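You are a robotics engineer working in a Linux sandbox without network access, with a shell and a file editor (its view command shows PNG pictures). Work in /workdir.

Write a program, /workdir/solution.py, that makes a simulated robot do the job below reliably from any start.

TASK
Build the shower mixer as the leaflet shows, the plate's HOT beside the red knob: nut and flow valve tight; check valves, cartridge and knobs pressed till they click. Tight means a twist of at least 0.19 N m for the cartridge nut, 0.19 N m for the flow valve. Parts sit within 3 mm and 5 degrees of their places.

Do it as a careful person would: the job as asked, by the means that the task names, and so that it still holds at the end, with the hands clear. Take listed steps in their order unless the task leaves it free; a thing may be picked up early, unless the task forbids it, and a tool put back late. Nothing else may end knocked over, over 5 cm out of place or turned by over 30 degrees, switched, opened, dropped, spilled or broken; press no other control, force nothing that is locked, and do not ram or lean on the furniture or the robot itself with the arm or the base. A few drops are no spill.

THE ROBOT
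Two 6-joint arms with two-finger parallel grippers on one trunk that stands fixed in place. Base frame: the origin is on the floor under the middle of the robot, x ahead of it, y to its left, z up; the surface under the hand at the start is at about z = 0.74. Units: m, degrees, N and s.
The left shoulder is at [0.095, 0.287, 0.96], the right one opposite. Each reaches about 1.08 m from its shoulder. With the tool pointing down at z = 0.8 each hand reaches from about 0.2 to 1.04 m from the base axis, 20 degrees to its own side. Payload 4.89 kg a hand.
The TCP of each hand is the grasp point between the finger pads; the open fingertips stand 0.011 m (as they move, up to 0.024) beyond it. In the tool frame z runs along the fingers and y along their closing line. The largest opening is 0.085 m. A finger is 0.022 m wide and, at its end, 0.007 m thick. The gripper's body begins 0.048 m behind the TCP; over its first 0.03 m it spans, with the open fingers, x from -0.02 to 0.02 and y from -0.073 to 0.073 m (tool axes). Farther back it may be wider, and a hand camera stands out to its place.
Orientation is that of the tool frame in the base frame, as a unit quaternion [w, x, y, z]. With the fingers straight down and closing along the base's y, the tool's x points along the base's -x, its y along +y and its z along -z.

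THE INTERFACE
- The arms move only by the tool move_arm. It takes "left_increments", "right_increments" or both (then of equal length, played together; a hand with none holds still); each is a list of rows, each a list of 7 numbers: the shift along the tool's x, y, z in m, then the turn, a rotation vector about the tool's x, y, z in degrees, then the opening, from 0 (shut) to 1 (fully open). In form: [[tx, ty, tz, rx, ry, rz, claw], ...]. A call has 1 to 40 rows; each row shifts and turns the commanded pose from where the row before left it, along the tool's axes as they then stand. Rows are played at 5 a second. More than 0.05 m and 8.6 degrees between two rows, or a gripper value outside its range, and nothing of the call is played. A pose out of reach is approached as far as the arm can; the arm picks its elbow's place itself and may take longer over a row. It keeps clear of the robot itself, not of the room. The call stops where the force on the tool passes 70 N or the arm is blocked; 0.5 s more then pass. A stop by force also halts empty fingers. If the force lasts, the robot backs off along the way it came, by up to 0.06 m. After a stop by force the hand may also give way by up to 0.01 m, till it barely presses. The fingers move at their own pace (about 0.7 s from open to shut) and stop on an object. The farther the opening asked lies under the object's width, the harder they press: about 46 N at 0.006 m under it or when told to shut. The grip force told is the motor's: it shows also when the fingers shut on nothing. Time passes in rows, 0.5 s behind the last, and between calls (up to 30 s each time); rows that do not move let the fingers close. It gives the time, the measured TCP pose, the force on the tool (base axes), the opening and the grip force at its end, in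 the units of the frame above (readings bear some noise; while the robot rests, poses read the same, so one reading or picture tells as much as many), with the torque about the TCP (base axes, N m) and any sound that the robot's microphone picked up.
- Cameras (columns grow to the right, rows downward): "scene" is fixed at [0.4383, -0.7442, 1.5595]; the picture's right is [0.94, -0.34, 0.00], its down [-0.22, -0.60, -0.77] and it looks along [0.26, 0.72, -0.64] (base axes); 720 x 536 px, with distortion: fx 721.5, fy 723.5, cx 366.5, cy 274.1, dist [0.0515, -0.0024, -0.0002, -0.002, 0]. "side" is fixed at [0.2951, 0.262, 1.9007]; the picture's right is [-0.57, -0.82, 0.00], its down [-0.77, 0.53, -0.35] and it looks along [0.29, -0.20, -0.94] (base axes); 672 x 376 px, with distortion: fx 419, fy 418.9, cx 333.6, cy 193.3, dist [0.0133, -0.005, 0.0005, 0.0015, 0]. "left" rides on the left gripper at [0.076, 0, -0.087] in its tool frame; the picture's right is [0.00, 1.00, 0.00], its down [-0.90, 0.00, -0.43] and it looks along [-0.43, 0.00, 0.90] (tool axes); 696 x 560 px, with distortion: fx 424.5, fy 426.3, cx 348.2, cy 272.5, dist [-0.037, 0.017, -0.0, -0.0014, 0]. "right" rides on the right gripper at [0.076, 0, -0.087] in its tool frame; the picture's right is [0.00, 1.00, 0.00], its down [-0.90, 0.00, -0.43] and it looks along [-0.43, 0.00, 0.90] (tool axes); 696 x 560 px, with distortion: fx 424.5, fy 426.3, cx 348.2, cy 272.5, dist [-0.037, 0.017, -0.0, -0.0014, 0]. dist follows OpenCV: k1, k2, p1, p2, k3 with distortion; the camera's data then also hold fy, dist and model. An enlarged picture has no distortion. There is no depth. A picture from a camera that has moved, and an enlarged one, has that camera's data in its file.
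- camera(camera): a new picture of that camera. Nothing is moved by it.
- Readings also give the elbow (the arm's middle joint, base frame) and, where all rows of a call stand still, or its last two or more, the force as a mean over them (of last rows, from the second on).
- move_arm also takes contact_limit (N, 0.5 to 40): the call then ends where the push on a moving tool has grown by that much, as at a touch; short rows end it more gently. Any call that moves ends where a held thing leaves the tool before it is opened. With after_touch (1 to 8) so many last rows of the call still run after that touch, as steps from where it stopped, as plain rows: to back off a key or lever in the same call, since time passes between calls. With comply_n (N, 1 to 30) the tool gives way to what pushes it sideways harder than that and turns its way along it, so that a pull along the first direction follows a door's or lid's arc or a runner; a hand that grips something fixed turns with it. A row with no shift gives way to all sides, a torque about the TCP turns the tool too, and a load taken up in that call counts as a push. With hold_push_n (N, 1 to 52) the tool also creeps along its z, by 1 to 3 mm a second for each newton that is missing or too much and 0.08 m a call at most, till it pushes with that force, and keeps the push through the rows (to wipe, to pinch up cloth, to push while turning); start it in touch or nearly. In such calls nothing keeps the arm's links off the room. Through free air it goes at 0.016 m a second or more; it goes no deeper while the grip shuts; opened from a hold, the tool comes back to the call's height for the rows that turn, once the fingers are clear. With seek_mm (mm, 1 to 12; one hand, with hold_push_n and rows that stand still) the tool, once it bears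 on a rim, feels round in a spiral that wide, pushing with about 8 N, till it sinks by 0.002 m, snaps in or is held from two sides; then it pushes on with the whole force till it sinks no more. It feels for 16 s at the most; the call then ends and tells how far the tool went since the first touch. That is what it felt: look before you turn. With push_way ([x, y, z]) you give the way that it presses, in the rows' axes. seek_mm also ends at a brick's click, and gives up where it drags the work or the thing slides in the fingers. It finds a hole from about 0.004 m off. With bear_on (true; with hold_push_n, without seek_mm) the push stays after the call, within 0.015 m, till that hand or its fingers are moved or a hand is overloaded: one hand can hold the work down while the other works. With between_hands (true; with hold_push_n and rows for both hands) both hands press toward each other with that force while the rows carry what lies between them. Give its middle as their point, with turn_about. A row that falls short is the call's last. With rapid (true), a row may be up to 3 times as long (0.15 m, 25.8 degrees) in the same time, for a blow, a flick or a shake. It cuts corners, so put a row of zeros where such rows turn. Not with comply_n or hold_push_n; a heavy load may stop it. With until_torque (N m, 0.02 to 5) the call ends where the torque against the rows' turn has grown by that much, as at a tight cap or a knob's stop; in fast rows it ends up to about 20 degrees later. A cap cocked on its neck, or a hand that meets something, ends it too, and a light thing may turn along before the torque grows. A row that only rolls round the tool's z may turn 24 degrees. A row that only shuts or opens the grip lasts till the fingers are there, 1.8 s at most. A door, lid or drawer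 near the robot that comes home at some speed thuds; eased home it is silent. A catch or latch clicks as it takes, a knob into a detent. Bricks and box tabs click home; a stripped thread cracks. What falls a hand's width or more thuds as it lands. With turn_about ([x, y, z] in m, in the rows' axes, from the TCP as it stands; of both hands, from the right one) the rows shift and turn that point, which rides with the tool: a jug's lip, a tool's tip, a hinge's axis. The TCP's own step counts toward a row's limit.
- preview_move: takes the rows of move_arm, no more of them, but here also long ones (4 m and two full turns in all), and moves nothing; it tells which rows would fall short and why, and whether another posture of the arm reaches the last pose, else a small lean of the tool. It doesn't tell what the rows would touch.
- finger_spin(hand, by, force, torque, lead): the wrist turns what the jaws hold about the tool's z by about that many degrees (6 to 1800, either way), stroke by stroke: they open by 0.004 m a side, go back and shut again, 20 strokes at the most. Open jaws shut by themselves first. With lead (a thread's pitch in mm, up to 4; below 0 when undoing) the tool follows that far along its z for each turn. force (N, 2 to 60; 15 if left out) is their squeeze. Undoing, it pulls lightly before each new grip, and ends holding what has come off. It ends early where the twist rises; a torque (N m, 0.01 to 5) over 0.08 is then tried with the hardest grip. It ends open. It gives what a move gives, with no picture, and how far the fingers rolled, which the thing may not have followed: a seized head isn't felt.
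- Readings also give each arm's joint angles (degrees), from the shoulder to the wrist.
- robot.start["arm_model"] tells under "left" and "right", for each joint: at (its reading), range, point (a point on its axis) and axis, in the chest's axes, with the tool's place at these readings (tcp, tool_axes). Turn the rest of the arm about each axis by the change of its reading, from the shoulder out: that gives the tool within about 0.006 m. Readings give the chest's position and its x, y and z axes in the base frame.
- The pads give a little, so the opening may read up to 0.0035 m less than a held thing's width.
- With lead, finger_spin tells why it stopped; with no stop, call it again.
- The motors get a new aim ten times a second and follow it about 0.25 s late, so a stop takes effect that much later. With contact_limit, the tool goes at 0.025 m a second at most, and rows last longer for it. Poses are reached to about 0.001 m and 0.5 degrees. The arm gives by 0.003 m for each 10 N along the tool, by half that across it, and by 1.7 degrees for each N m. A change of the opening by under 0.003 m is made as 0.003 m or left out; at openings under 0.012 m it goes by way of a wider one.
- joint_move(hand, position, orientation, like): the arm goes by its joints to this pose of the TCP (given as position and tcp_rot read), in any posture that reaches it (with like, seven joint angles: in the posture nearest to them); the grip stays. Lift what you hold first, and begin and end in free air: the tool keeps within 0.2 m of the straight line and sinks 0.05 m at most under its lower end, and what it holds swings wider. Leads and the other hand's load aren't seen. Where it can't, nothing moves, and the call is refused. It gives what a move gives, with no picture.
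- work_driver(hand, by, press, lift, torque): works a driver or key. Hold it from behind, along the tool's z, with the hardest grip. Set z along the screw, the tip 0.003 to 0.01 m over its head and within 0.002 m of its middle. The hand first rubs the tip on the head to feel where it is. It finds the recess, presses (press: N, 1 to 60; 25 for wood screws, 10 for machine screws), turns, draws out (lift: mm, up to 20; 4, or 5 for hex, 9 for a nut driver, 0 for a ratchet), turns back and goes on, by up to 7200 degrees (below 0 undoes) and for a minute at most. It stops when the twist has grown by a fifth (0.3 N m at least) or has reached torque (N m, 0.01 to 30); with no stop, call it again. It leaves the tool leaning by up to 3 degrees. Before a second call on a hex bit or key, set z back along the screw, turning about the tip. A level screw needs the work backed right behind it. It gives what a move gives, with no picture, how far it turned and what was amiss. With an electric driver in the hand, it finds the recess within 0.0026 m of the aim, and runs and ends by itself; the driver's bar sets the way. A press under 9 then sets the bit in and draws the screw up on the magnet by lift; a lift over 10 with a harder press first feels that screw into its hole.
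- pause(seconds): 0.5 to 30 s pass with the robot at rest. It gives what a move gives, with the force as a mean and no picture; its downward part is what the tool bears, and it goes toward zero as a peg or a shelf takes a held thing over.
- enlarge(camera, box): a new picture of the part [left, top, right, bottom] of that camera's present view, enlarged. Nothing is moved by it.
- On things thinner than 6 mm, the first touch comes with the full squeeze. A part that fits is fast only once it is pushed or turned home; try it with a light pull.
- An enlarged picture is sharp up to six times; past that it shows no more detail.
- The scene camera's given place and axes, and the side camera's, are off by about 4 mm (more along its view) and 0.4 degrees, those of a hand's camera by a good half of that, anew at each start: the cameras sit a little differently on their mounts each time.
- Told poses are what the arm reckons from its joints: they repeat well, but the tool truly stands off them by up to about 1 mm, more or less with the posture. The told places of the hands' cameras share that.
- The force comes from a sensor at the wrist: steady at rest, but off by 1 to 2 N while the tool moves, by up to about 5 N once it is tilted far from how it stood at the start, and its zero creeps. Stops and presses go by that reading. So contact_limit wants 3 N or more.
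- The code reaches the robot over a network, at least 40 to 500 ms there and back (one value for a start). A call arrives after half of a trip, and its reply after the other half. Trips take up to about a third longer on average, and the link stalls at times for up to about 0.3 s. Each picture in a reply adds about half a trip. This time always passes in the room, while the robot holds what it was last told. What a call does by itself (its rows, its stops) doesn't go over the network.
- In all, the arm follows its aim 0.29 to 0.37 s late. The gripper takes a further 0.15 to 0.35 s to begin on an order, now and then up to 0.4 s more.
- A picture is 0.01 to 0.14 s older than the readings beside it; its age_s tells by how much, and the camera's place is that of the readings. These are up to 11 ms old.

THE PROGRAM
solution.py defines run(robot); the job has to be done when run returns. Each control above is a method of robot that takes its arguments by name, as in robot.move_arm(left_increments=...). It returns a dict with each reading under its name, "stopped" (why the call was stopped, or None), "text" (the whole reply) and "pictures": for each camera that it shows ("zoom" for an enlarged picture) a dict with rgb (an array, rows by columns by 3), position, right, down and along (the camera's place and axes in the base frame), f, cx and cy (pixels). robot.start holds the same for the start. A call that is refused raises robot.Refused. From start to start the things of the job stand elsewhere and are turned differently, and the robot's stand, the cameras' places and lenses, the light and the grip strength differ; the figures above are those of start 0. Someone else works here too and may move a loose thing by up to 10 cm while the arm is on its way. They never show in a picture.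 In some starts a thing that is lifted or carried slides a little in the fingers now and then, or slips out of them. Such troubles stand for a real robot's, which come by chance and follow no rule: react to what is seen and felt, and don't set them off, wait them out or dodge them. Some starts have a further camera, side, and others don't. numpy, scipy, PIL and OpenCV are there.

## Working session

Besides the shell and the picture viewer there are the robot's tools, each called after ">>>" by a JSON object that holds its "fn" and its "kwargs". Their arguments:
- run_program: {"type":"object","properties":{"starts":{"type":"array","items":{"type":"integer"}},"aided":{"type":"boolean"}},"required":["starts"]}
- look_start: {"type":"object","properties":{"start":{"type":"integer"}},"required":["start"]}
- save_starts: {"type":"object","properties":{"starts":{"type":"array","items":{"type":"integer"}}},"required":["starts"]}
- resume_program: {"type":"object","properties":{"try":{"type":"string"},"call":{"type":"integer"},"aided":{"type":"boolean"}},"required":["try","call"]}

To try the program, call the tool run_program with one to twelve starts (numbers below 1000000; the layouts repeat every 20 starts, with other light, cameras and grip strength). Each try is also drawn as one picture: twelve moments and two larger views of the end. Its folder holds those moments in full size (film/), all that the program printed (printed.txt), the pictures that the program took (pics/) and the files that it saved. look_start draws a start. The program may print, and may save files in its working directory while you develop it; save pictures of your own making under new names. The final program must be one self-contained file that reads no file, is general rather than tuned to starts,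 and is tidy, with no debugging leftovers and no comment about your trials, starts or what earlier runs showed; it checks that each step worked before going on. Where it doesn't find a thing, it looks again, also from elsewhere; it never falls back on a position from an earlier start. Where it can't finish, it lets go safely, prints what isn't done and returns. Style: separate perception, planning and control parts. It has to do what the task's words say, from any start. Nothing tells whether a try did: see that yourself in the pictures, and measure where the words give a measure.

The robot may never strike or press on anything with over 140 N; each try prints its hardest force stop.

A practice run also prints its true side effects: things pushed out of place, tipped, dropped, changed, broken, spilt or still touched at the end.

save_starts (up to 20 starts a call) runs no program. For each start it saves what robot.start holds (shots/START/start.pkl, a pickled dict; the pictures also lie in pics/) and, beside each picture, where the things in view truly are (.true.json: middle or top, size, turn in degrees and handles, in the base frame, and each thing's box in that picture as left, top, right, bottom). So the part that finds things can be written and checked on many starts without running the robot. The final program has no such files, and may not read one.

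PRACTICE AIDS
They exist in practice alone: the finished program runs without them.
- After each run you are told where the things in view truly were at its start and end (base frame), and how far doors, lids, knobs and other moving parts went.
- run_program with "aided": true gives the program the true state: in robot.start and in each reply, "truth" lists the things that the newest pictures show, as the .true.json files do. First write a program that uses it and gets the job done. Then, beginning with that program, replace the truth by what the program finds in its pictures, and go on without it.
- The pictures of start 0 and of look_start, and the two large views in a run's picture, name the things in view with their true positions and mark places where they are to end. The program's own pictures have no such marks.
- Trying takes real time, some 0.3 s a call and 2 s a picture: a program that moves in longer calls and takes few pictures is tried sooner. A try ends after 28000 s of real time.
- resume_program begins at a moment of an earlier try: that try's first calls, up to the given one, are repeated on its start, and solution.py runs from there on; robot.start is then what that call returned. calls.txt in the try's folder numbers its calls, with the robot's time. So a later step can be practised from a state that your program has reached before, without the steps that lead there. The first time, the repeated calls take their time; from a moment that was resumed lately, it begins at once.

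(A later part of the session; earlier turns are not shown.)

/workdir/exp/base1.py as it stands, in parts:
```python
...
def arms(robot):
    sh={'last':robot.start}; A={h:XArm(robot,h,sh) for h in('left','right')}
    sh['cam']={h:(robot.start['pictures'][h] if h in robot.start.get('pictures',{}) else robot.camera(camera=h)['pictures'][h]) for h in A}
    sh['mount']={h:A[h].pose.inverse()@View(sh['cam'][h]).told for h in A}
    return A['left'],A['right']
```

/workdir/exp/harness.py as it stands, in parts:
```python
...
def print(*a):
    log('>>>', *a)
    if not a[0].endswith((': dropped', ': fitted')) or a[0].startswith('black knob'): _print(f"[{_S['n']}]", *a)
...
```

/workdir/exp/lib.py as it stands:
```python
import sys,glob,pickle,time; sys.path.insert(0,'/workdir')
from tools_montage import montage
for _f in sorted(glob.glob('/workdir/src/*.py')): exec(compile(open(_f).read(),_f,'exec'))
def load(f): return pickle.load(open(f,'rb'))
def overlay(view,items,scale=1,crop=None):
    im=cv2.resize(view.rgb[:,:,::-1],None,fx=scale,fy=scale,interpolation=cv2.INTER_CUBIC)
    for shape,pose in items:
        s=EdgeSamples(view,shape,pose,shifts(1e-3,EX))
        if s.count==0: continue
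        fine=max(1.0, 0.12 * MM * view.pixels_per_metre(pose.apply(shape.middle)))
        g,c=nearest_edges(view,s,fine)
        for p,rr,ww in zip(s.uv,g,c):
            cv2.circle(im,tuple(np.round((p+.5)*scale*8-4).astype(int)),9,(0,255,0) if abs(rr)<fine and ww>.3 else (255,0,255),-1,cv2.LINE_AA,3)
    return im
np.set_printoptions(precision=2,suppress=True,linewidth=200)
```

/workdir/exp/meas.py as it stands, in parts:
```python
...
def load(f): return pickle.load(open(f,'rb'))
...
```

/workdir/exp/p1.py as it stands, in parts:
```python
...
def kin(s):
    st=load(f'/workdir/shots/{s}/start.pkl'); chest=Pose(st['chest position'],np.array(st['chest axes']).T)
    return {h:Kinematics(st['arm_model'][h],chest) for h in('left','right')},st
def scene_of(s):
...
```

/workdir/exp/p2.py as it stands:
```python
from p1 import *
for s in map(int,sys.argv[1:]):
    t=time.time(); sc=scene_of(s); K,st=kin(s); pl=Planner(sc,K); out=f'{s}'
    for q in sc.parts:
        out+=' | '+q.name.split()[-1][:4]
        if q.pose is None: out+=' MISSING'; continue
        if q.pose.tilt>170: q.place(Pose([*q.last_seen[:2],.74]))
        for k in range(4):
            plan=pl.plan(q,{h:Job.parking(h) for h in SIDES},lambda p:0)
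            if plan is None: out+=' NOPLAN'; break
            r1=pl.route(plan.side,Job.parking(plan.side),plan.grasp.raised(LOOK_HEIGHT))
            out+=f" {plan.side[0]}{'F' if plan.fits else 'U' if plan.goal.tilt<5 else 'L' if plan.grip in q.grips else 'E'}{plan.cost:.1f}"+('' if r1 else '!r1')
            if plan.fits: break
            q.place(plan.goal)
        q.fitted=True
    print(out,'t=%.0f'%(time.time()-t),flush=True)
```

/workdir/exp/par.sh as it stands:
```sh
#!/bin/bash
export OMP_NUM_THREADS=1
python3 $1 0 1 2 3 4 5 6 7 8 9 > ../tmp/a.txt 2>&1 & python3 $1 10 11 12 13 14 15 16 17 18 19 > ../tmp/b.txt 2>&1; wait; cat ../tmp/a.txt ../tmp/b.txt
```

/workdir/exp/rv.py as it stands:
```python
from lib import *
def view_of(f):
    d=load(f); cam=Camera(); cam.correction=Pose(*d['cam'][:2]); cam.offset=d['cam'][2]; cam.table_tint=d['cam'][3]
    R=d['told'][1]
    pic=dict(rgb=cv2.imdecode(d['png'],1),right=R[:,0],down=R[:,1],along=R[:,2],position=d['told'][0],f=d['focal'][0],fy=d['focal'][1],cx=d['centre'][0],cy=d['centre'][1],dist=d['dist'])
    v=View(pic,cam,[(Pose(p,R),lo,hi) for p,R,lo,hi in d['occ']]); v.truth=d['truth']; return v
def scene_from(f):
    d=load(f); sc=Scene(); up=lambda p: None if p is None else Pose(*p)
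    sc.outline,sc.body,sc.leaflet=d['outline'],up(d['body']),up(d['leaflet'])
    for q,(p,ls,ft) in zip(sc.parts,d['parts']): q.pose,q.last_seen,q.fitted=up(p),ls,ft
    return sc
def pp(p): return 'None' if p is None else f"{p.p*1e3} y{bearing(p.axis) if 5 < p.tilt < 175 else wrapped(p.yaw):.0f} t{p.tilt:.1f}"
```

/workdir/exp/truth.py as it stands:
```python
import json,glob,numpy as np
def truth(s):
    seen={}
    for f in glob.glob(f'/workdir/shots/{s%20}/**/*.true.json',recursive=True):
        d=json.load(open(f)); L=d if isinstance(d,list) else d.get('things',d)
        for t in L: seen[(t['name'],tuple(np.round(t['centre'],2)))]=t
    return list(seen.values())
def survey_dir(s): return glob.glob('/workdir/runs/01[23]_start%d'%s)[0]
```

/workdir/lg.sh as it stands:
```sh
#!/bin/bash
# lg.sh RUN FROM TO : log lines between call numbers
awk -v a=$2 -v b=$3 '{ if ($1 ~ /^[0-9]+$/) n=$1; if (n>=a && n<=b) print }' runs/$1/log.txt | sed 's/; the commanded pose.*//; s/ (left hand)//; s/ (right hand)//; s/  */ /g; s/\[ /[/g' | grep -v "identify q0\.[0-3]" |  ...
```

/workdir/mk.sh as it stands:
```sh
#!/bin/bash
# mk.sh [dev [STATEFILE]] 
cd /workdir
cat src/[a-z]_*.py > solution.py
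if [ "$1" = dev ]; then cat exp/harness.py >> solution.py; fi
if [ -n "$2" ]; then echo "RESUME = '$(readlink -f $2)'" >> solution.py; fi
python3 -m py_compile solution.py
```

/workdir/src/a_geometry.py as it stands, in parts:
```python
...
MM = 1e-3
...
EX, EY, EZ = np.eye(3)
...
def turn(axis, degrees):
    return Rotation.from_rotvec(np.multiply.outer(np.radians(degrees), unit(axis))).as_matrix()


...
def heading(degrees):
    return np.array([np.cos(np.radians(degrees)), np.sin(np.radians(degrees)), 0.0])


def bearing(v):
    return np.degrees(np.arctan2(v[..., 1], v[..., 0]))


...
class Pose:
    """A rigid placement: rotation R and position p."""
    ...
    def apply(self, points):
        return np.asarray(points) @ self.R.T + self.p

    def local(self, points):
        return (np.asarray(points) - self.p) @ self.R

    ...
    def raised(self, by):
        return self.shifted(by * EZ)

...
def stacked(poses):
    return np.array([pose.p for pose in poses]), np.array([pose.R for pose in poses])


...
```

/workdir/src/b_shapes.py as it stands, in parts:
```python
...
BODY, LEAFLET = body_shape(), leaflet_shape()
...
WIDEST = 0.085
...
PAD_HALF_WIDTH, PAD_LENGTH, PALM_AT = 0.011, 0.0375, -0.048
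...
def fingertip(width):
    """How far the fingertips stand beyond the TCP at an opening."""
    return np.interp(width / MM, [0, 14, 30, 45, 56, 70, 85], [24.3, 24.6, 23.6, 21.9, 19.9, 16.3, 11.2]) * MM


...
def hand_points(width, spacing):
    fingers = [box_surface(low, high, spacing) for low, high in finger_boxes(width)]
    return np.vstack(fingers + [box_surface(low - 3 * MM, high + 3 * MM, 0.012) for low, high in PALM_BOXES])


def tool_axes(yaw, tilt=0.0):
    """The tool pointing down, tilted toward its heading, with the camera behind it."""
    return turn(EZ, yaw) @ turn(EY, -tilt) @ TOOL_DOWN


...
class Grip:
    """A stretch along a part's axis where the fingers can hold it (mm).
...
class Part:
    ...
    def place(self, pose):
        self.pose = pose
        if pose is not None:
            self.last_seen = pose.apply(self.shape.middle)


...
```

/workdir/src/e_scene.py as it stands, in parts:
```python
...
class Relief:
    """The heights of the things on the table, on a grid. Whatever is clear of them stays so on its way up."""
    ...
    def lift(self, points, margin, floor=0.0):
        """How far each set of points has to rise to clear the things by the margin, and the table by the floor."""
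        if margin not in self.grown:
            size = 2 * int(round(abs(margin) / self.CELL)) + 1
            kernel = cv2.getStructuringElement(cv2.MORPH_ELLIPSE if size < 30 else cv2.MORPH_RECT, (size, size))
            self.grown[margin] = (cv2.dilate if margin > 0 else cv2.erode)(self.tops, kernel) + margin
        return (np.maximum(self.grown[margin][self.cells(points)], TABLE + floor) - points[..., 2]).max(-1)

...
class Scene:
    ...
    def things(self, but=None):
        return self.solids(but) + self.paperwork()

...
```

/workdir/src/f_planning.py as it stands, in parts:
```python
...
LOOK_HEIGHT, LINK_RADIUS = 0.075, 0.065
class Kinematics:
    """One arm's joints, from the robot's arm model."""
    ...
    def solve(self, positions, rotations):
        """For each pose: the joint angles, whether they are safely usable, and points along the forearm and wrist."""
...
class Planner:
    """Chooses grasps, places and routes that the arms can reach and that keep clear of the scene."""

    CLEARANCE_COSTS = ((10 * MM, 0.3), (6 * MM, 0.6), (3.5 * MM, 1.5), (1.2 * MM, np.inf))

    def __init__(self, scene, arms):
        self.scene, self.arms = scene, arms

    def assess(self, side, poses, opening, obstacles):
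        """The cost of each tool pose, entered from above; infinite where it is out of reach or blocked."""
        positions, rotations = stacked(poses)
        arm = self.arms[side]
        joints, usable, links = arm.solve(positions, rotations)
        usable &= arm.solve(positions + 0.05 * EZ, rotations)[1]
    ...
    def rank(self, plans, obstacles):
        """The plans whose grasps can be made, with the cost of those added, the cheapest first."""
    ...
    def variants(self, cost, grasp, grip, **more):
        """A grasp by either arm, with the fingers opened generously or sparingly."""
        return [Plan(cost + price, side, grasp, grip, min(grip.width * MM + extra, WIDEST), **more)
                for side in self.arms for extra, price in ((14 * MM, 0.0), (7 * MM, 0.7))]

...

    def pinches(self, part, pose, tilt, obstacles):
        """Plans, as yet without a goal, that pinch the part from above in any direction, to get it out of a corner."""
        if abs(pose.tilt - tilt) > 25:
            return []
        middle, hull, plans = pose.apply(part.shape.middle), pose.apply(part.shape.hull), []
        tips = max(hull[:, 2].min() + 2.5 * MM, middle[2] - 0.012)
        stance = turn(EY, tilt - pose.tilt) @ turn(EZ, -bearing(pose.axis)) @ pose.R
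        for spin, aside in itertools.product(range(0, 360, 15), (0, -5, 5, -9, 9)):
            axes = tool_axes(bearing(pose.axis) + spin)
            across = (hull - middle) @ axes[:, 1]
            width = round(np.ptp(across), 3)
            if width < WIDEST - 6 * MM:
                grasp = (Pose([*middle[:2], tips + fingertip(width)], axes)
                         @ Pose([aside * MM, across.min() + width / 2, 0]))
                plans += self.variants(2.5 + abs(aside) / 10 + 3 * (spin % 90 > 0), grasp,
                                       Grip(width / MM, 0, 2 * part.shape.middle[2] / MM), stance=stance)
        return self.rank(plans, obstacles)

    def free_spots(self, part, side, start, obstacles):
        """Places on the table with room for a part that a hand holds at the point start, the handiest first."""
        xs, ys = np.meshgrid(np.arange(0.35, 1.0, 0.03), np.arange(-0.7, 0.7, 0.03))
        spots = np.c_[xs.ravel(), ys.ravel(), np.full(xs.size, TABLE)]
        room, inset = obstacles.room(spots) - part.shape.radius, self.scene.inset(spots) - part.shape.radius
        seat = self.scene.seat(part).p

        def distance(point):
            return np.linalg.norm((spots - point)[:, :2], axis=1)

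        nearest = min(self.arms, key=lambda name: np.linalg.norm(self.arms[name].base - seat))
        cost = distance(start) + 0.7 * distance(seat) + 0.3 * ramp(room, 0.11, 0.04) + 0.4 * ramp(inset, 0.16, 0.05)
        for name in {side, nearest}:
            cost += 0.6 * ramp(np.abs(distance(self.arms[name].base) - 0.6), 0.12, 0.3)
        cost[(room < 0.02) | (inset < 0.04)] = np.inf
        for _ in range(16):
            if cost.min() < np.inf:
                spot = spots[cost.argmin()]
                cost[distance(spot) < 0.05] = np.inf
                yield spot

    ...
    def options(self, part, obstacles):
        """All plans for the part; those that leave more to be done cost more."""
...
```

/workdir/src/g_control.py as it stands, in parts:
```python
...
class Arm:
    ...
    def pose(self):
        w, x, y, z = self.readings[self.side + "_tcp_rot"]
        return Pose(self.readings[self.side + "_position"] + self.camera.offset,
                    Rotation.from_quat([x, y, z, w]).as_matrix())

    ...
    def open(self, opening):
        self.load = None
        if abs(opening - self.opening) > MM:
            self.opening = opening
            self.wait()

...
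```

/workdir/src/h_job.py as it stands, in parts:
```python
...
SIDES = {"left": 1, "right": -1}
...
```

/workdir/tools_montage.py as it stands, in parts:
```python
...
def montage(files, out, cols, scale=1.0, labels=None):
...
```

```bash
cd /workdir/exp && time ./par.sh p2.py | cut -c1-230; cd .. && ./mk.sh dev runs/018_start16/exam0218.pkl
```

```text
0 | valv lU8.6 lF2.4 | valv rL10.9 lU8.5 lF2.4 | cart lU7.2 lF0.3 | nut lF0.3 | valv lU7.1 lF0.3 | slee lF0.3 | slee lF0.0 | plat rF0.4 | knob lF0.0 | knob lF0.2 t=13
1 | valv rU10.2 rF2.4 | valv rU8.9 rF2.4 | cart rL10.7 rU7.2 rF0.4 | nut rF0.4 | valv rL10.0 rU7.6 rF0.3 | slee rF0.4 | slee rF0.0 | plat rF1.1 | knob lU7.2 rF0.1 | knob rF0.0 t=14
2 | valv lU8.3 lF2.4 | valv lL10.0 rU8.7 lF2.5 | cart rU9.0 lF0.3 | nut lF0.2 | valv rL10.9 rU6.8 rF0.4 | slee lF0.3 | slee rF0.1 | plat rF1.3 | knob lF0.0 | knob rF0.1 t=14
3 | valv lU8.3 lF2.4 | valv rL10.0 lU8.7 lF2.4 | cart lU9.9 lF0.3 | nut rF0.1 | valv rU8.6 rF0.3 | slee lF0.3 | slee lF0.0 | plat rF1.2 | knob lF0.0 | knob rF0.0 t=13
4 | valv rU8.3 rF2.5 | valv rU8.3 rF2.6 | cart lU7.3 lF0.4 | nut lF0.3 | valv rF0.4 | slee lF1.4 | slee lF0.4 | plat rF0.4 | knob lF0.6 | knob rF0.1 t=11
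5 | valv rU8.4 rF2.4 | valv lL10.1 lU8.7 lF2.4 | cart rL11.1 rU7.2 lF0.3 | nut lF0.3 | valv lU7.9 lF0.3 | slee lF0.3 | slee lF0.0 | plat rF1.1 | knob lF0.0 | knob rF0.0 t=13
6 | valv rL10.0 rU8.5 lF2.4 | valv lL10.4 lU8.4 lF2.4 | cart lU7.2 lF0.3 | nut lF0.1 | valv lL12.2 lU6.8 lF0.3 | slee lF0.3 | slee lF0.0 | plat rU7.5 lF1.2 | knob lF0.0 | knob lF0.2 t=14
7 | valv lU8.6 lF2.4 | valv rU8.3 lF2.5 | cart rL12.0 rU7.2 lF0.3 | nut lF0.3 | valv lU7.4 lF0.4 | slee lF0.3 | slee lF0.7 | plat rU8.4 lF1.1 | knob lF0.0 | knob rF0.7 t=13
8 | valv rL10.0 lU8.4 rF2.4 | valv rL10.2 rU8.8 rF2.4 | cart lU7.2 lF0.3 | nut rF0.0 | valv rU8.3 rF0.3 | slee lF0.3 | slee NOPLAN | plat rF0.3 | knob lF0.1 | knob rF0.0 t=12
9 | valv lU8.3 lF2.4 | valv rU8.4 lF2.4 | cart lL10.3 rU7.2 lF0.3 | nut lF0.3 | valv rU7.1 rF0.3 | slee lF0.3 | slee rF0.0 | plat rF0.4 | knob lF0.0 | knob rF0.0 t=14
10 | valv rU8.7 lF2.4 | valv lU8.5 lF2.4 | cart lU7.3 lF0.3 | nut lF0.2 | valv rL10.3 rU6.8 rF0.3 | slee lF0.3 | slee lF0.0 | plat rF2.1 | knob lF0.0 | knob rF0.0 t=13
11 | valv rU9.1 lF2.4 | valv rU8.3 lF2.4 | cart lL11.9 lU7.2 lF0.3 | nut lF0.2 | valv rU8.6 rF0.3 | slee lF0.3 | slee lF0.0 | plat rF1.1 | knob lF0.0 | knob rF0.0 t=13
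12 | valv lU9.1 lF2.4 | valv lU8.4 lF2.6 | cart lU7.2 lF0.3 | nut lF0.3 | valv rU7.6 lF0.5 | slee lF0.3 | slee lF0.3 | plat rF0.9 | knob lF0.3 | knob rF0.7 t=12
13 | valv rU8.9 rF2.4 | valv lU8.3 rF2.5 | cart lU9.1 rF0.5 | nut lF0.4 | valv rU6.9 rF0.3 | slee rF0.5 | slee lU6.0 rF0.0 | plat rF0.4 | knob lF0.7 | knob rF0.0 t=19
14 | valv rL10.5 lU8.5 lF2.4 | valv lL10.0 rU8.9 lF2.6 | cart rL11.4 lU7.2 lF0.4 | nut lF0.4 | valv lF0.5 | slee lF0.4 | slee lF0.2 | plat rF0.7 | knob lF0.3 | knob rF0.4 t=13
15 | valv rU9.3 rF2.4 | valv lL10.0 lU8.4 lF2.4 | cart rU7.2 rF0.3 | nut rF0.1 | valv rU6.8 lF0.3 | slee lF0.3 | slee lF0.0 | plat rF0.3 | knob lF0.0 | knob rF0.0 t=13
16 | valv lL10.1 lU8.3 lF2.4 | valv lL10.0 lU8.4 lF2.4 | cart lU7.5 lF0.3 | nut lF0.4 | valv lF1.0 | slee lF0.3 | slee lF0.0 | plat rU8.8 lF0.3 | knob lF0.0 | knob lF0.1 t=13
17 | valv rL10.1 rU8.6 rF2.4 | valv lU8.6 rF2.4 | cart rU7.2 rF0.3 | nut rF0.5 | valv rL10.0 rU9.7 rF0.3 | slee rF0.3 | slee lU6.0 rF0.0 | plat rF1.3 | knob lU7.8 rF0.1 | knob rF0.0 t=15
18 | valv rU9.0 lF2.4 | valv rU8.4 rF2.4 | cart rL10.0 rU7.2 lF0.3 | nut rF0.3 | valv rU6.8 rF0.3 | slee lF0.3 | slee rF0.0 | plat rF0.4 | knob lF0.0 | knob rF0.0 t=13
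19 | valv rL10.0 rU8.4 lF2.4 | valv lL10.1 lU9.2 lF2.4 | cart lU7.4 lF0.3 | nut lF0.0 | valv rF0.4 | slee lF0.3 | slee lF0.0 | plat rF0.9 | knob lF0.0 | knob rF0.2 t=13
real	2m16.270s
user	4m22.772s
sys	0m3.493s
```

>>> {"fn": "resume_program", "kwargs": {"try": "018_start16", "call": 218, "aided": true}}

```text
start 16: the program ran to its end; ended at 810 s after 147 calls; force stops 0; side effects: none; picture: runs/019_start16/film.png
truly, at the start (base frame, m): trim sleeve middle [0.593, 0.166, 0.769], turned 106.0 degrees; trim sleeve middle [0.784, 0.389, 0.769], turned 86.0 degrees; cover plate middle [0.955, -0.028, 0.747], turned -72.0 degrees; red check valve middle [0.628, 0.335, 0.747], turned -175.0 degrees; blue check valve middle [0.683, 0.079, 0.747], turned -67.0 degrees; thermostat cartridge middle [0.68, 0.391, 0.753], turned -104.0 degrees; cartridge nut middle [0.73, 0.561, 0.751], turned 5.0 degrees; flow valve middle [0.841, -0.005, 0.773], turned -80.0 degrees; temperature knob middle [0.801, 0.493, 0.757], turned 39.0 degrees; flow knob middle [0.77, 0.013, 0.757], turned -44.0 degrees
truly, at the end (base frame, m): trim sleeve middle [0.593, 0.166, 0.769], turned 106.0 degrees; trim sleeve middle [0.784, 0.389, 0.769], turned 86.0 degrees; cover plate middle [0.955, -0.028, 0.747], turned -72.0 degrees; red check valve middle [0.944, 0.134, 0.747], turned 153.0 degrees; blue check valve middle [0.782, 0.196, 0.792], turned -136.0 degrees; thermostat cartridge middle [0.68, 0.391, 0.753], turned -104.0 degrees; cartridge nut middle [0.73, 0.561, 0.751], turned 5.0 degrees; flow valve middle [0.841, -0.005, 0.773], turned -80.0 degrees; temperature knob middle [0.801, 0.493, 0.757], turned 39.0 degrees; flow knob middle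 [0.77, 0.013, 0.757], turned -44.0 degrees
[227] red check valve: no grasp is free
[236] red check valve: no grasp is free
[245] red check valve: no grasp is free
[254] red check valve: no grasp is free
[263] red check valve: no grasp is free
[272] red check valve: no grasp is free
[281] red check valve: no grasp is free
[290] red check valve: no grasp is free
[299] red check valve: no grasp is free
[308] red check valve: no grasp is free
[317] red check valve: no grasp is free
[326] red check valve: no grasp is free
[335] red check valve: no grasp is free
[344] red check valve: no grasp is free
[353] red check valve: no grasp is free
[362] red check valve: no grasp is free
[363] giving up, since the red check valve could not be fitted; not fitted: red check valve, cartridge, cartridge nut, flow valve, cartridge's sleeve, flow valve's sleeve, cover plate, red knob, black knob
```

```bash
cd /workdir/exp && cat > t2.py <<'EOF'
from rv import *
from p1 import kin
d='../runs/019_start16/'
fs=sorted(glob.glob(d+'v*.pkl'))[:4]
sc=scene_from(d+'exam0228.pkl')
print(pp(sc.leaflet))
ims=[overlay(view_of(f),[(LEAFLET,sc.leaflet)]) for f in fs]
cv2.imwrite('../tmp/m1.png',np.vstack([np.hstack([cv2.resize(i,(696,560)) for i in ims[k:k+2]]) for k in (0,2)]))
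EOF
python3 t2.py
```

```text
[931.47 348.25 740.45] y9 t27.0
```

View /workdir/tmp/m1.png

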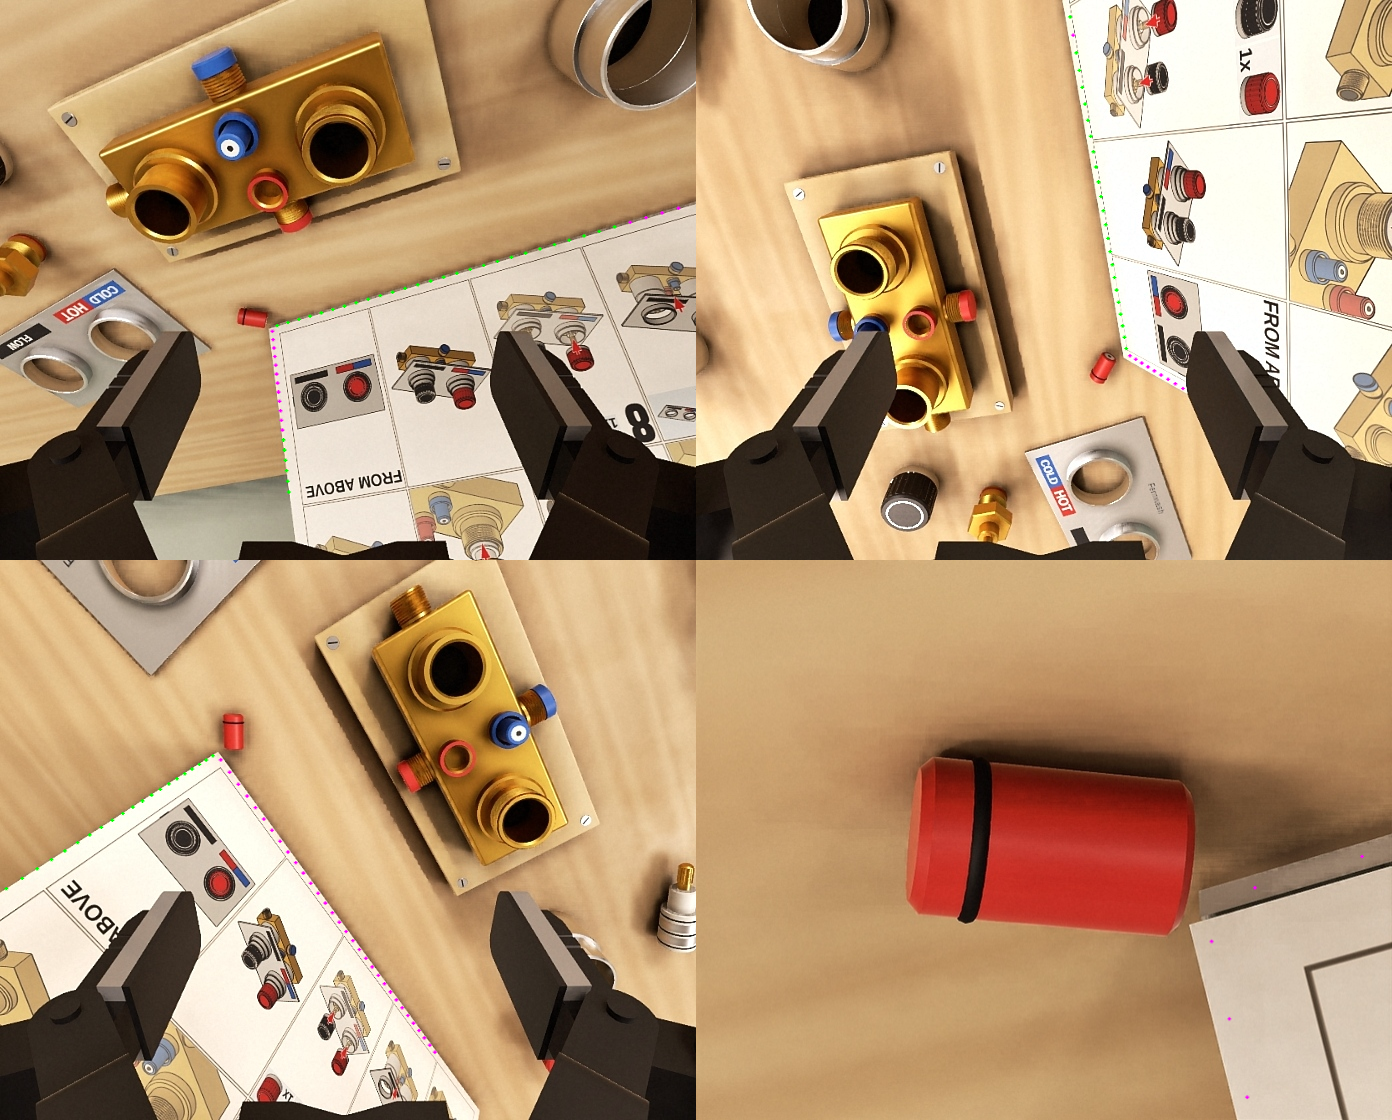

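```bash
cd /workdir/exp && grep "plan red" ../runs/019_start16/log.txt | head -2; cat > t3.py <<'EOF'
from rv import *
d='../runs/019_start16/'
sc=scene_from(d+'exam0228.pkl'); st=load(d+'exam0228.pkl')['start']
chest=Pose(st['chest position'],np.array(st['chest axes']).T)
pl=Planner(sc,{h:Kinematics(st['arm_model'][h],chest) for h in SIDES})
q=sc.parts[1]; q.place(Pose([.9393,.1222,.7467],turn(EZ,63)@turn(EY,90)))
for p in sc.parts: print(p.name,pp(p.pose))
rel=Relief(sc.things(but=q)); print(len(pl.options(q,rel)))
for yaw in (63,-117):
  g=Pose([.9420,.1280,.7663],tool_axes(yaw))
  for s in SIDES:
    j,u,l=pl.arms[s].solve(*stacked([g,g.raised(.05)])); print(yaw,s,j,u,rel.lift(l,LINK_RADIUS),pl.arms[s].limits.T)
  pts=g.apply(hand_points(.02,.004))
  for m in (.0012,.0035,.006): 
    print(m,rel.lift(pts,m)); k=rel.lift(pts[:,None],m).argmax(); print(g.local(pts[k])*1e3)
EOF
python3 t3.py
```

```text
   plan red check valve at [939.1 122.3 746.7] y63 t90.0: None cpu0.3
   plan red check valve at [939.4 122.1 746.7] y63 t90.0: None cpu0.2
blue check valve [781.91 196.02 780.11] y-98 t0.6
red check valve [939.3 122.2 746.7] y63 t90.0
cartridge [688.51 425.47 753.  ] y-104 t90.0
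cartridge nut [729.4  559.62 740.  ] y-110 t0.0
flow valve [840.86  -5.84 740.  ] y-167 t0.0
cartridge's sleeve [783.44 388.65 740.  ] y-105 t0.0
flow valve's sleeve [592.76 165.31 740.  ] y-171 t0.0
cover plate [955.37 -29.4  740.  ] y17 t0.0
red knob [801.49 491.41 740.  ] y118 t0.0
black knob [769.78  11.36 740.  ] y38 t0.0
0
63 left [[10.02 90.15 -7.36 82.8  90.   73.02]
 [10.02 83.88 -1.49 82.39 90.   73.02]] [False False] [-0.12 -0.15] [[-170.  -95.    2.  -66. -170. -175.]
 [ 170.  112.  164.  273.  170.  175.]]
63 right [[ 24.33  84.99   2.76  87.77  90.   -38.7 ]
 [ 24.27  83.16   0.44  83.77  90.   -38.78]] [False False] [-0.14 -0.18] [[-170.  -95.    2.  -66. -170. -175.]
 [ 170.  112.  164.  273.  170.  175.]]
0.0012 -0.002074990463256765
[-11.    10.    24.23]
0.0035 -0.002074990463256765
[-11.    10.    24.23]
0.006 -0.002074990463256765
[-11.    10.    24.23]
-117 left [[  10.02   90.15   -7.36   82.8    90.   -106.98]
 [  10.02   83.88   -1.49   82.39   90.   -106.98]] [False False] [-0.12 -0.15] [[-170.  -95.    2.  -66. -170. -175.]
 [ 170.  112.  164.  273.  170.  175.]]
-117 right [[ 24.33  84.99   2.76  87.77  90.   141.3 ]
 [ 24.27  83.16   0.44  83.77  90.   141.22]] [False False] [-0.14 -0.18] [[-170.  -95.    2.  -66. -170. -175.]
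 [ 170.  112.  164.  273.  170.  175.]]
0.0012 0.0002055694580078704
[101.  22. -81.]
0.0035 0.006033950042724667
[101.  22. -81.]
0.006 0.015590720367431699
[101.  22. -81.]
```

```bash
cd /workdir/exp && cat > t4.py <<'EOF'
from p1 import *
for s in range(20):
    K,st=kin(s); k=K['left']; sc=scene_of(s)
    out=f"{s} base {k.base*1e3} body {sc.body.p[:2]*1e3} "
    for tilt in (0,20,40):
        r=np.arange(.5,1.2,.005)
        P=[Pose([*(k.base[:2]+x*heading(-10)[:2]),.765],tool_axes(-10,tilt)) for x in r]
        j,u,l=k.solve(*stacked(P)); out+=f" t{tilt}: {r[u].max():.3f}/{r[j[:,2]>2][np.diff(np.r_[j[j[:,2]>2][:,2],-99])<0].max():.3f}"
    far=max(min(np.linalg.norm((q.last_seen-K[h].base)[:2]) for h in K) for q in sc.parts if q.pose)
    print(out,'farthest part %.3f'%far)
print(k.points-k.base, k.axes, k.home.p-k.base)
EOF
python3 t4.py
```

```text
0 base [ 59.94 419.89 960.1 ] body [696.85 120.56]  t0: 0.915/0.925 t20: 0.995/1.000 t40: 1.050/1.135 farthest part 0.812
1 base [ 59.96 419.91 959.9 ] body [ 808.18 -160.36]  t0: 0.915/1.195 t20: 0.995/1.195 t40: 1.050/1.060 farthest part 0.927
2 base [ 60.23 419.98 960.1 ] body [759.97  31.95]  t0: 0.915/0.925 t20: 0.995/1.020 t40: 1.050/1.195 farthest part 0.908
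3 base [ 59.8 420.  959.9] body [644.01 -25.86]  t0: 0.915/1.195 t20: 0.995/1.195 t40: 1.050/1.060 farthest part 0.825
4 base [ 59.96 419.91 959.9 ] body [778.78  -2.91]  t0: 0.915/1.035 t20: 0.995/1.195 t40: 1.050/1.195 farthest part 0.901
5 base [ 60.  420.1 959.9] body [629.5    7.66]  t0: 0.915/0.930 t20: 0.995/1.010 t40: 1.050/1.055 farthest part 0.787
6 base [ 60.21 419.97 960.  ] body [750.86 198.54]  t0: 0.915/0.925 t20: 0.995/1.080 t40: 1.050/1.195 farthest part 0.917
7 base [ 60.37 419.98 960.1 ] body [797.84  91.39]  t0: 0.915/0.925 t20: 0.995/1.010 t40: 1.050/1.060 farthest part 0.935
8 base [ 60.27 420.18 959.9 ] body [693.   -25.13]  t0: 0.915/0.925 t20: 0.995/1.010 t40: 1.050/1.100 farthest part 1.081
9 base [ 60.23 420.08 959.9 ] body [721.99  44.77]  t0: 0.915/0.930 t20: 0.995/1.010 t40: 1.050/1.090 farthest part 0.813
10 base [ 60.24 419.99 960.  ] body [723.35  38.05]  t0: 0.915/0.930 t20: 0.995/1.015 t40: 1.050/1.150 farthest part 0.910
11 base [ 60.17 419.98 959.9 ] body [677.34  34.14]  t0: 0.915/1.195 t20: 0.995/1.000 t40: 1.050/1.105 farthest part 0.773
12 base [ 60.13 420.08 960.  ] body [808.94  77.39]  t0: 0.915/0.925 t20: 0.995/1.005 t40: 1.050/1.180 farthest part 0.856
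13 base [ 60.17 420.18 960.  ] body [787.04 -66.83]  t0: 0.915/1.195 t20: 0.995/1.195 t40: 1.050/1.055 farthest part 0.854
14 base [ 59.86 420.11 960.1 ] body [802.26  62.4 ]  t0: 0.915/1.195 t20: 0.995/1.195 t40: 1.050/1.055 farthest part 0.847
15 base [ 59.9 419.9 959.9] body [659.95   8.96]  t0: 0.915/0.925 t20: 0.995/1.000 t40: 1.050/1.145 farthest part 0.723
16 base [ 59.9 420.  959.9] body [796.81 198.19]  t0: 0.915/0.925 t20: 0.995/1.000 t40: 1.050/1.170 farthest part 0.976
17 base [ 60.14 419.89 959.9 ] body [ 798.77 -177.06]  t0: 0.915/1.195 t20: 0.995/1.195 t40: 1.050/1.195 farthest part 0.934
18 base [ 60.  420.  960.1] body [650.96 -44.58]  t0: 0.915/1.195 t20: 0.995/1.005 t40: 1.050/1.060 farthest part 0.839
19 base [ 60.04 419.89 960.  ] body [734.83  92.29]  t0: 0.915/1.195 t20: 0.995/1.010 t40: 1.050/1.085 farthest part 0.883
[[ 0.    0.    0.  ]
 [ 0.02 -0.14  0.  ]
 [ 0.06  0.    0.42]
 [ 0.44  0.06  0.36]
 [ 0.46 -0.06  0.36]
 [ 0.56 -0.05  0.27]] [[ 0.    0.   -1.  ]
 [-0.15  0.99  0.  ]
 [-0.15  0.99  0.  ]
 [ 0.15 -0.99  0.  ]
 [ 0.99  0.15 -0.  ]
 [ 0.    0.    1.  ]] [ 0.56 -0.05  0.12]
```

```bash
cd /workdir && python3 - <<'EOF'
f='src/f_planning.py'
s=open(f).read()
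a=s.index("    def pinches"); b=s.index("    def free_spots")
s=s[:a]+'''    def pinches(self, part, pose, tilt, obstacles):
        """Plans, as yet without a goal, that pinch the part in any direction, to fetch it from an awkward place."""
        if abs(pose.tilt - tilt) > 25:
            return []
        middle, plans = pose.apply(part.shape.middle), []
        hull = pose.apply(part.shape.hull) - middle
        stance = turn(EY, tilt - pose.tilt) @ turn(EZ, -bearing(pose.axis)) @ pose.R
        for spin, sign, (lean, aside) in itertools.product(range(0, 360, 15), (-1, 1), self.PINCHES):
            axes = tool_axes(bearing(pose.axis) + spin, sign * lean)
            across = hull @ axes[:, 1]
            width = round(np.ptp(across), 3)
            spare = -hull[:, 2].min() - 2.3 * MM - (PAD_HALF_WIDTH - aside) * abs(axes[2, 0])
            hold = Pose([-sign * aside, across.min() + width / 2, min(-spare / axes[2, 2], 0.012) - fingertip(width)])
            if width < WIDEST - 6 * MM:
                plans += self.variants(2.5 + 100 * aside + lean / 40 + 3 * (spin % 90 > 0), Pose(middle, axes) @ hold,
                                       Grip(width / MM, 0, 2 * part.shape.middle[2] / MM), stance=stance)
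        return self.rank(plans, obstacles)

'''+s[b:]
s=s.replace('''(1.2 * MM, np.inf))
''','''(1.2 * MM, np.inf))
    PINCHES = ((0, 1 * MM), (0, 5 * MM), (0, 9 * MM), (20, 6 * MM), (40, 7 * MM))
''')
open(f,'w').write(s)
EOF
cd exp; python3 t3.py | sed -n 11p; time ./par.sh p8.py | grep -v "worst [0-4] "
```

```text
32
6 1 cartridge at [1147.   49.] t90 leaf [ 248. -273.] body [ 362. -219.] ax-94 room 77 opts 0
10 40 t=64 worst 23 F:19 P11:5 T00:1 T10:8 T11:3 T21:4
12 1 red knob at [966.  18.] t90 leaf [-16. -61.] body [157. -62.] ax-90 room 16 opts 0
12 40 t=59 worst 20 F:15 P11:4 T00:7 T10:4 T11:4 T21:5
13 40 t=71 worst 31 F:18 P11:2 T00:1 T10:8 T11:4 T21:5 T22:2
19 1 blue check valve at [516.  50.] t90 leaf [-384.  -81.] body [-223.    5.] ax100 room 14 opts 0
real	7m40.404s
user	13m47.026s
sys	0m8.308s
```

```bash
cd /workdir && ./mk.sh dev runs/018_start16/exam0218.pkl && echo "DROPS = 2" >> solution.py
```

```text
(no output)
```

>>> {"fn": "resume_program", "kwargs": {"try": "018_start16", "call": 218, "aided": true}}

```text
start 16: the program ran to its end; ended at 2047 s after 588 calls; force stops 0; side effects: none; picture: runs/020_start16/film.png
truly, at the start (base frame, m): trim sleeve middle [0.593, 0.166, 0.769], turned 106.0 degrees; trim sleeve middle [0.784, 0.389, 0.769], turned 86.0 degrees; cover plate middle [0.955, -0.028, 0.747], turned -72.0 degrees; red check valve middle [0.628, 0.335, 0.747], turned -175.0 degrees; blue check valve middle [0.683, 0.079, 0.747], turned -67.0 degrees; thermostat cartridge middle [0.68, 0.391, 0.753], turned -104.0 degrees; cartridge nut middle [0.73, 0.561, 0.751], turned 5.0 degrees; flow valve middle [0.841, -0.005, 0.773], turned -80.0 degrees; temperature knob middle [0.801, 0.493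, 0.757], turned 39.0 degrees; flow knob middle [0.77, 0.013, 0.757], turned -44.0 degrees
truly, at the end (base frame, m): trim sleeve middle [0.805, 0.151, 0.809], turned 169.0 degrees; trim sleeve middle [0.793, 0.246, 0.809], turned 108.0 degrees; cover plate middle [0.703, 0.174, 0.767], turned -83.0 degrees; red check valve middle [0.816, 0.2, 0.792], turned -179.0 degrees; blue check valve middle [0.782, 0.196, 0.792], turned -136.0 degrees; thermostat cartridge middle [0.793, 0.246, 0.816], turned 94.0 degrees; cartridge nut middle [0.793, 0.246, 0.807], turned -119.0 degrees; flow valve middle [0.805, 0.151, 0.819], turned -82.0 degrees; temperature knob middle [0.801, 0.493, 0.757], turned 39.0 degrees; flow knob middle [0.77, 0.013, 0.757], turned -44.0 degrees
[311] TEST DROP cartridge at [-26.   52.2  80. ]
[389] TEST DROP cartridge nut at [ -1.1  62.6 122. ]
[456] TEST DROP flow valve at [  3.8 -82.2  80. ]
[525] TEST DROP cartridge's sleeve at [  0.   48.3 122. ]
[576] TEST DROP flow valve's sleeve at [ -0.3 -48.  122. ]
[648] TEST DROP cover plate at [-66.9  -2.  137.4]
[668] cover plate: the fingers met something on their way down
[673] cover plate: it is not where it was
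[689] cover plate: the fingers met something on their way down
[694] cover plate: it is not where it was
[706] cover plate: it is not where it was
[722] cover plate: the fingers met something on their way down
[727] cover plate: it is not where it was
[743] cover plate: the fingers met something on their way down
[748] cover plate: it is not where it was
[760] cover plate: it is not where it was
[776] cover plate: the fingers met something on their way down
[785] cover plate: the fingers met something on their way down
[794] cover plate: the fingers met something on their way down
[803] cover plate: the fingers met something on their way down
[804] giving up, since the cover plate could not be fitted; not fitted: cover plate, red knob, black knob
```

```bash
cd /workdir && ./lg.sh 020_start16 648 695 220 | grep -v "travel<"; ls runs/020_start16/f06[5-8]*; cat tools_montage.py; cat show.sh
```

```text
648 1704s l insert<handle<fit incr=20 p[725.3 235.1 899.9] y-22 t0 F[-0.3 -0.3 -1.1] w58.4 
>>> TEST DROP cover plate at [-66.9 -2. 137.4]
649 1706s l wait<insert<handle incr=3 p[725.3 235.1 899.9] y-22 t0 F[-0.1 -0.5 -0.1] w66.8 
650 1708s l rise<insert<handle incr=5 p[725.2 235.2 959.6] y-22 t0 F[0.1 -0.3 0.2] w66.8 
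651 1710s l wait<open<insert incr=1 p[725.2 235.2 959.6] y-22 t0 F[-0.1 -0.5 0.1] w0.0 
>>> cover plate: dropped
652 1711s l rise<back_off<fit incr=4 p[725.4 234.9 1009.4] y-22 t0 F[0.1 -0.3 -0.2] w0.0 
 fit f0661_070_identify q0.47 [717. 169.2 740. ] y9 t0.0 moved[1.2 -1. 0. ] 0.8deg truth cover plate d[6. -2.8 -25. ] y-81.0 t23 44 47 42 39
 EXAMINE 652 cover plate near [725.2 235.2 959.7] -> [717. 169.2 740. ] y9 t0.0 table=True cpu3
 plan cover plate at [717. 169.2 740. ] y9 t0.0: left cost0.6 fits=True grip58.8 grasp [709.2 216.6 763.7] y-6 t0 goal [798.8 197.7 814. ] y7 t0.0 cpu0.3
 fit f0664_071_identify q0.47 [716.5 170.1 740. ] y9 t0.0 moved[-0.4 0.8 0. ] 0.0deg truth cover plate d[5.5 -1.9 -25. ] y-81.0 t23 47 43 47 43
 plan cover plate at [716.5 170.1 740. ] y9 t0.0: left cost0.6 fits=True grip58.8 grasp [708.9 217.5 763.7] y-6 t0 goal [798.8 197.7 814. ] y7 t0.0 cpu0.3
665 1740s l wait<open<take incr=1 p[709.3 217.1 900.3] y-6 t0 F[-0.1 -0.5 0.7] w72.8 
666 1741s l take<handle<fit incr=2 p[709.3 217.1 900.3] y-6 t0 F[0. -0.6 0.7] w72.8 
667 1748s l feel<take<handle incr=36 limi=4.0 p[709.2 217.1 785.3] y-6 t0 F[0.5 -0.2 2.4] w73.2 @ 32: touch
668 1749s l feel<take<handle incr=7 limi=4.0 p[709.2 217.1 785.3] y-6 t0 F[0.1 -0.2 1.7] w73.2 @ 3: touch
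>>> cover plate: the fingers met something on their way down
669 1751s l rise<back_off<fit incr=5 p[709.4 217.1 845.1] y-6 t0 F[0.3 0.1 0. ] w72.8 
 plan cover plate at [716.5 170.1 740. ] y9 t0.0: left cost0.6 fits=True grip58.8 grasp [724.2 122.7 763.7] y9 t0 goal [798.8 197.7 814. ] y7 t0.0 cpu0.3
>>> cover plate: it is not where it was
674 1760s l rise<back_off<fit incr=5 p[725. 123.5 899.7] y10 t0 F[0.1 0.3 -0.1] w84.8 
 fit f0682_073_identify q0.46 [713.5 171.1 740. ] y7 t0.0 moved[-0.3 -0.2 0. ] 0.2deg truth cover plate d[5.5 -0.9 -24. ] y-83.0 t22 44 46
 EXAMINE 674 cover plate near [716.5 170.1 743. ] -> [713.5 171.1 740. ] y7 t0.0 table=True cpu2
 plan cover plate at [713.5 171.1 740. ] y7 t0.0: left cost0.6 fits=True grip58.8 grasp [719.7 123.5 763.7] y7 t0 goal [798.8 197.7 814. ] y7 t0.0 cpu0.3
 fit f0685_074_identify q0.42 [713.1 173.6 740. ] y7 t0.0 moved[0.2 -0.4 0. ] 0.0deg truth cover plate d[5.1 1.6 -24. ] y-83.0 t22 42 38 42 38
 plan cover plate at [713.1 173.6 740. ] y7 t0.0: left cost0.6 fits=True grip58.8 grasp [719.3 126. 763.7] y7 t0 goal [798.8 197.7 814. ] y7 t0.0 cpu0.3
686 1786s l wait<open<take incr=1 p[719.9 123.4 859.9] y7 t0 F[0.2 -0.2 0.7] w72.8 
687 1787s l take<handle<fit incr=2 p[719. 125.6 859.5] y7 t0 F[0.3 -0.3 0.3] w72.8 
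688 1792s l feel<take<handle incr=26 limi=4.0 p[720.1 125.6 785. ] y7 t0 F[-0.5 0. 1.3] w73.2 @ 22: touch
689 1793s l feel<take<handle incr=7 limi=4.0 p[720. 125.7 785. ] y7 t0 F[-0.1 -0.4 1.8] w73.2 @ 3: touch
>>> cover plate: the fingers met something on their way down
690 1795s l rise<back_off<fit incr=5 p[719.4 125.8 844.8] y7 t0 F[0.2 0.1 -0.1] w72.8 
 plan cover plate at [713.1 173.6 740. ] y7 t0.0: left cost1.2 fits=True grip58.8 grasp [706.9 221.2 763.7] y22 t0 goal [798.8 197.7 814. ] y7 t0.0 cpu0.3
>>> cover plate: it is not where it was
695 1804s l rise<back_off<fit incr=5 p[705.9 221.6 899.4] y22 t0 F[0.2 -0.4 0. ] w84.8 
runs/020_start16/f0661_070_identify.jpg
runs/020_start16/f0664_071_identify.jpg
runs/020_start16/f0673_072_identify.jpg
runs/020_start16/f0682_073_identify.jpg
runs/020_start16/f0685_074_identify.jpg
import sys, cv2, numpy as np
def montage(files, out, cols, scale=1.0, labels=None):
    ims=[cv2.imread(f) if isinstance(f,str) else f for f in files]
    ims=[cv2.resize(i,None,fx=scale,fy=scale,interpolation=cv2.INTER_AREA if scale<1 else cv2.INTER_CUBIC) for i in ims]
    h=max(i.shape[0] for i in ims); w=max(i.shape[1] for i in ims)
    rows=(len(ims)+cols-1)//cols
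    M=np.zeros((rows*h,cols*w,3),np.uint8)
    for k,i in enumerate(ims):
        M[k//cols*h:k//cols*h+i.shape[0],k%cols*w:k%cols*w+i.shape[1]]=i
        if labels: cv2.putText(M,str(labels[k]),(k%cols*w+4,k//cols*h+18),0,0.6,(0,255,255),2)
    cv2.imwrite(out,M)
#!/bin/bash
# show.sh RUN : compact log
sed 's/real=[0-9.]* //; s/stop=None//; s/\[\]//; s/the commanded pose now[^"]*//g; s/stop=stopped in row/stop@/; s/\["stopped in row[^"]*"\]//; s/the force on the tool changed by as much as was asked/touch/g' runs/$1*/printed.txt | cut -c1-${2:-330}
```

```bash
cd /workdir && python3 -c "
from tools_montage import *
import glob
montage(sorted(glob.glob('runs/020_start16/f06[6-8]*'))[:4],'tmp/m1.png',2,0.7)"; for r in runs/01[5-8]_* runs/020*; do grep -h "_identify" $r/log.txt | grep -v NONE | sed -E 's/.* q([0-9.]+) .*truth (.*) d\[(.*)\] y.*/\1;\2;\3/'; done > tmp/q.txt; python3 - <<'EOF'
import numpy as np, collections
D=collections.defaultdict(lambda:[[],[]])
for l in open('/workdir/tmp/q.txt'):
    try: q,n,d=l.strip().split(';'); d=np.linalg.norm([float(x) for x in d.split()])
    except: continue
    D[n][int(d>4)].append(float(q))
for n,(g,b) in D.items(): print(n,len(g),np.percentile(g,[0,3,10,50]).round(2),'bad',sorted(b))
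EOF
```

```text
blue check valve 128 [0.38 0.48 0.52 0.74] bad [0.16, 0.19, 0.2, 0.21, 0.21, 0.22, 0.23, 0.23, 0.23, 0.24, 0.24, 0.25, 0.25, 0.25, 0.25, 0.25, 0.25, 0.25, 0.25, 0.26, 0.26, 0.26, 0.26, 0.26, 0.26, 0.26, 0.26, 0.26, 0.26, 0.26, 0.27, 0.27, 0.27, 0.27, 0.27, 0.27, 0.27, 0.27, 0.27, 0.27, 0.28, 0.28, 0.28, 0.28, 0.28, 0.28, 0.28, 0.28, 0.28, 0.28, 0.28, 0.28, 0.28, 0.28, 0.28, 0.28, 0.29, 0.29, 0.29, 0.29, 0.29, 0.29, 0.29, 0.29, 0.29, 0.29, 0.29, 0.29, 0.29, 0.3, 0.3, 0.3, 0.3, 0.3, 0.3, 0.3, 0.3, 0.3, 0.3, 0.3, 0.3, 0.3, 0.3, 0.3, 0.3, 0.31, 0.31, 0.31, 0.31, 0.31, 0.31, 0.31, 0.31, 0.31, 0.31, 0.32, 0.32, 0.32, 0.32, 0.32, 0.32, 0.32, 0.32, 0.32, 0.32, 0.32, 0.33, 0.33, 0.33, 0.33, 0.34, 0.34, 0.35, 0.35, 0.36, 0.37, 0.42]
red check valve 144 [0.42 0.46 0.51 0.74] bad [0.14, 0.19, 0.19, 0.19, 0.19, 0.2, 0.21, 0.21, 0.21, 0.22, 0.23, 0.24, 0.24, 0.24, 0.24, 0.24, 0.24, 0.24, 0.24, 0.24, 0.25, 0.25, 0.25, 0.25, 0.25, 0.25, 0.25, 0.26, 0.26, 0.26, 0.26, 0.26, 0.26, 0.26, 0.26, 0.26, 0.26, 0.26, 0.27, 0.27, 0.27, 0.27, 0.27, 0.27, 0.27, 0.27, 0.27, 0.28, 0.28, 0.28, 0.28, 0.28, 0.28, 0.28, 0.29, 0.29, 0.29, 0.29, 0.29, 0.29, 0.3, 0.3, 0.3, 0.3, 0.3, 0.31, 0.31, 0.32, 0.33, 0.34, 0.35, 0.35]
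thermostat cartridge 87 [0.12 0.14 0.72 0.79] bad [0.13, 0.14, 0.15, 0.15, 0.15, 0.15, 0.15, 0.15, 0.15, 0.16, 0.16, 0.16, 0.16, 0.16, 0.16, 0.17, 0.17, 0.17, 0.17, 0.17, 0.17, 0.17, 0.17, 0.17, 0.17, 0.17, 0.18, 0.18, 0.18, 0.18, 0.18, 0.18, 0.18, 0.18, 0.18, 0.18, 0.19, 0.19, 0.19, 0.19, 0.19, 0.19, 0.19, 0.19, 0.19, 0.2, 0.2, 0.2, 0.2, 0.2, 0.2, 0.2, 0.2, 0.21, 0.21, 0.21, 0.22, 0.22, 0.22, 0.23, 0.23, 0.23, 0.23, 0.24, 0.24, 0.24, 0.24, 0.25, 0.25, 0.26, 0.26, 0.3, 0.32]
cartridge nut 53 [0.33 0.37 0.39 0.49] bad []
flow valve 83 [0.12 0.13 0.15 0.61] bad [0.12, 0.13, 0.13, 0.14, 0.14, 0.14, 0.14, 0.14, 0.15, 0.15, 0.15, 0.16, 0.16, 0.16, 0.16, 0.16, 0.16, 0.17, 0.17, 0.17, 0.17, 0.17, 0.18, 0.18, 0.18, 0.18, 0.18, 0.19, 0.19, 0.19, 0.2, 0.21, 0.23, 0.24, 0.25, 0.28]
trim sleeve 107 [0.31 0.33 0.35 0.71] bad [0.17, 0.18]
cover plate 1 [0.79 0.79 0.79 0.79] bad [0.07, 0.13, 0.19, 0.2, 0.21, 0.21, 0.23, 0.25, 0.25, 0.26, 0.27, 0.28, 0.29, 0.29, 0.3, 0.31, 0.34, 0.35, 0.39, 0.39, 0.39, 0.4, 0.4, 0.41, 0.41, 0.41, 0.42, 0.42, 0.43, 0.45, 0.46, 0.46, 0.47, 0.47, 0.47, 0.47, 0.48, 0.48, 0.54, 0.54, 0.57, 0.66, 0.67, 0.72, 0.74, 0.74, 0.74, 0.75, 0.76, 0.76, 0.78, 0.78, 0.79, 0.79, 0.8, 0.8, 0.8, 0.8, 0.81, 0.81, 0.81, 0.81, 0.82, 0.82, 0.82, 0.82, 0.83, 0.83, 0.83, 0.84, 0.84, 0.84, 0.84, 0.85, 0.85]
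temperature knob 50 [0.25 0.29 0.3  0.72] bad []
flow knob 47 [0.3  0.32 0.33 0.68] bad []grep: runs/017_start15/log.txt: No such file or directory
```

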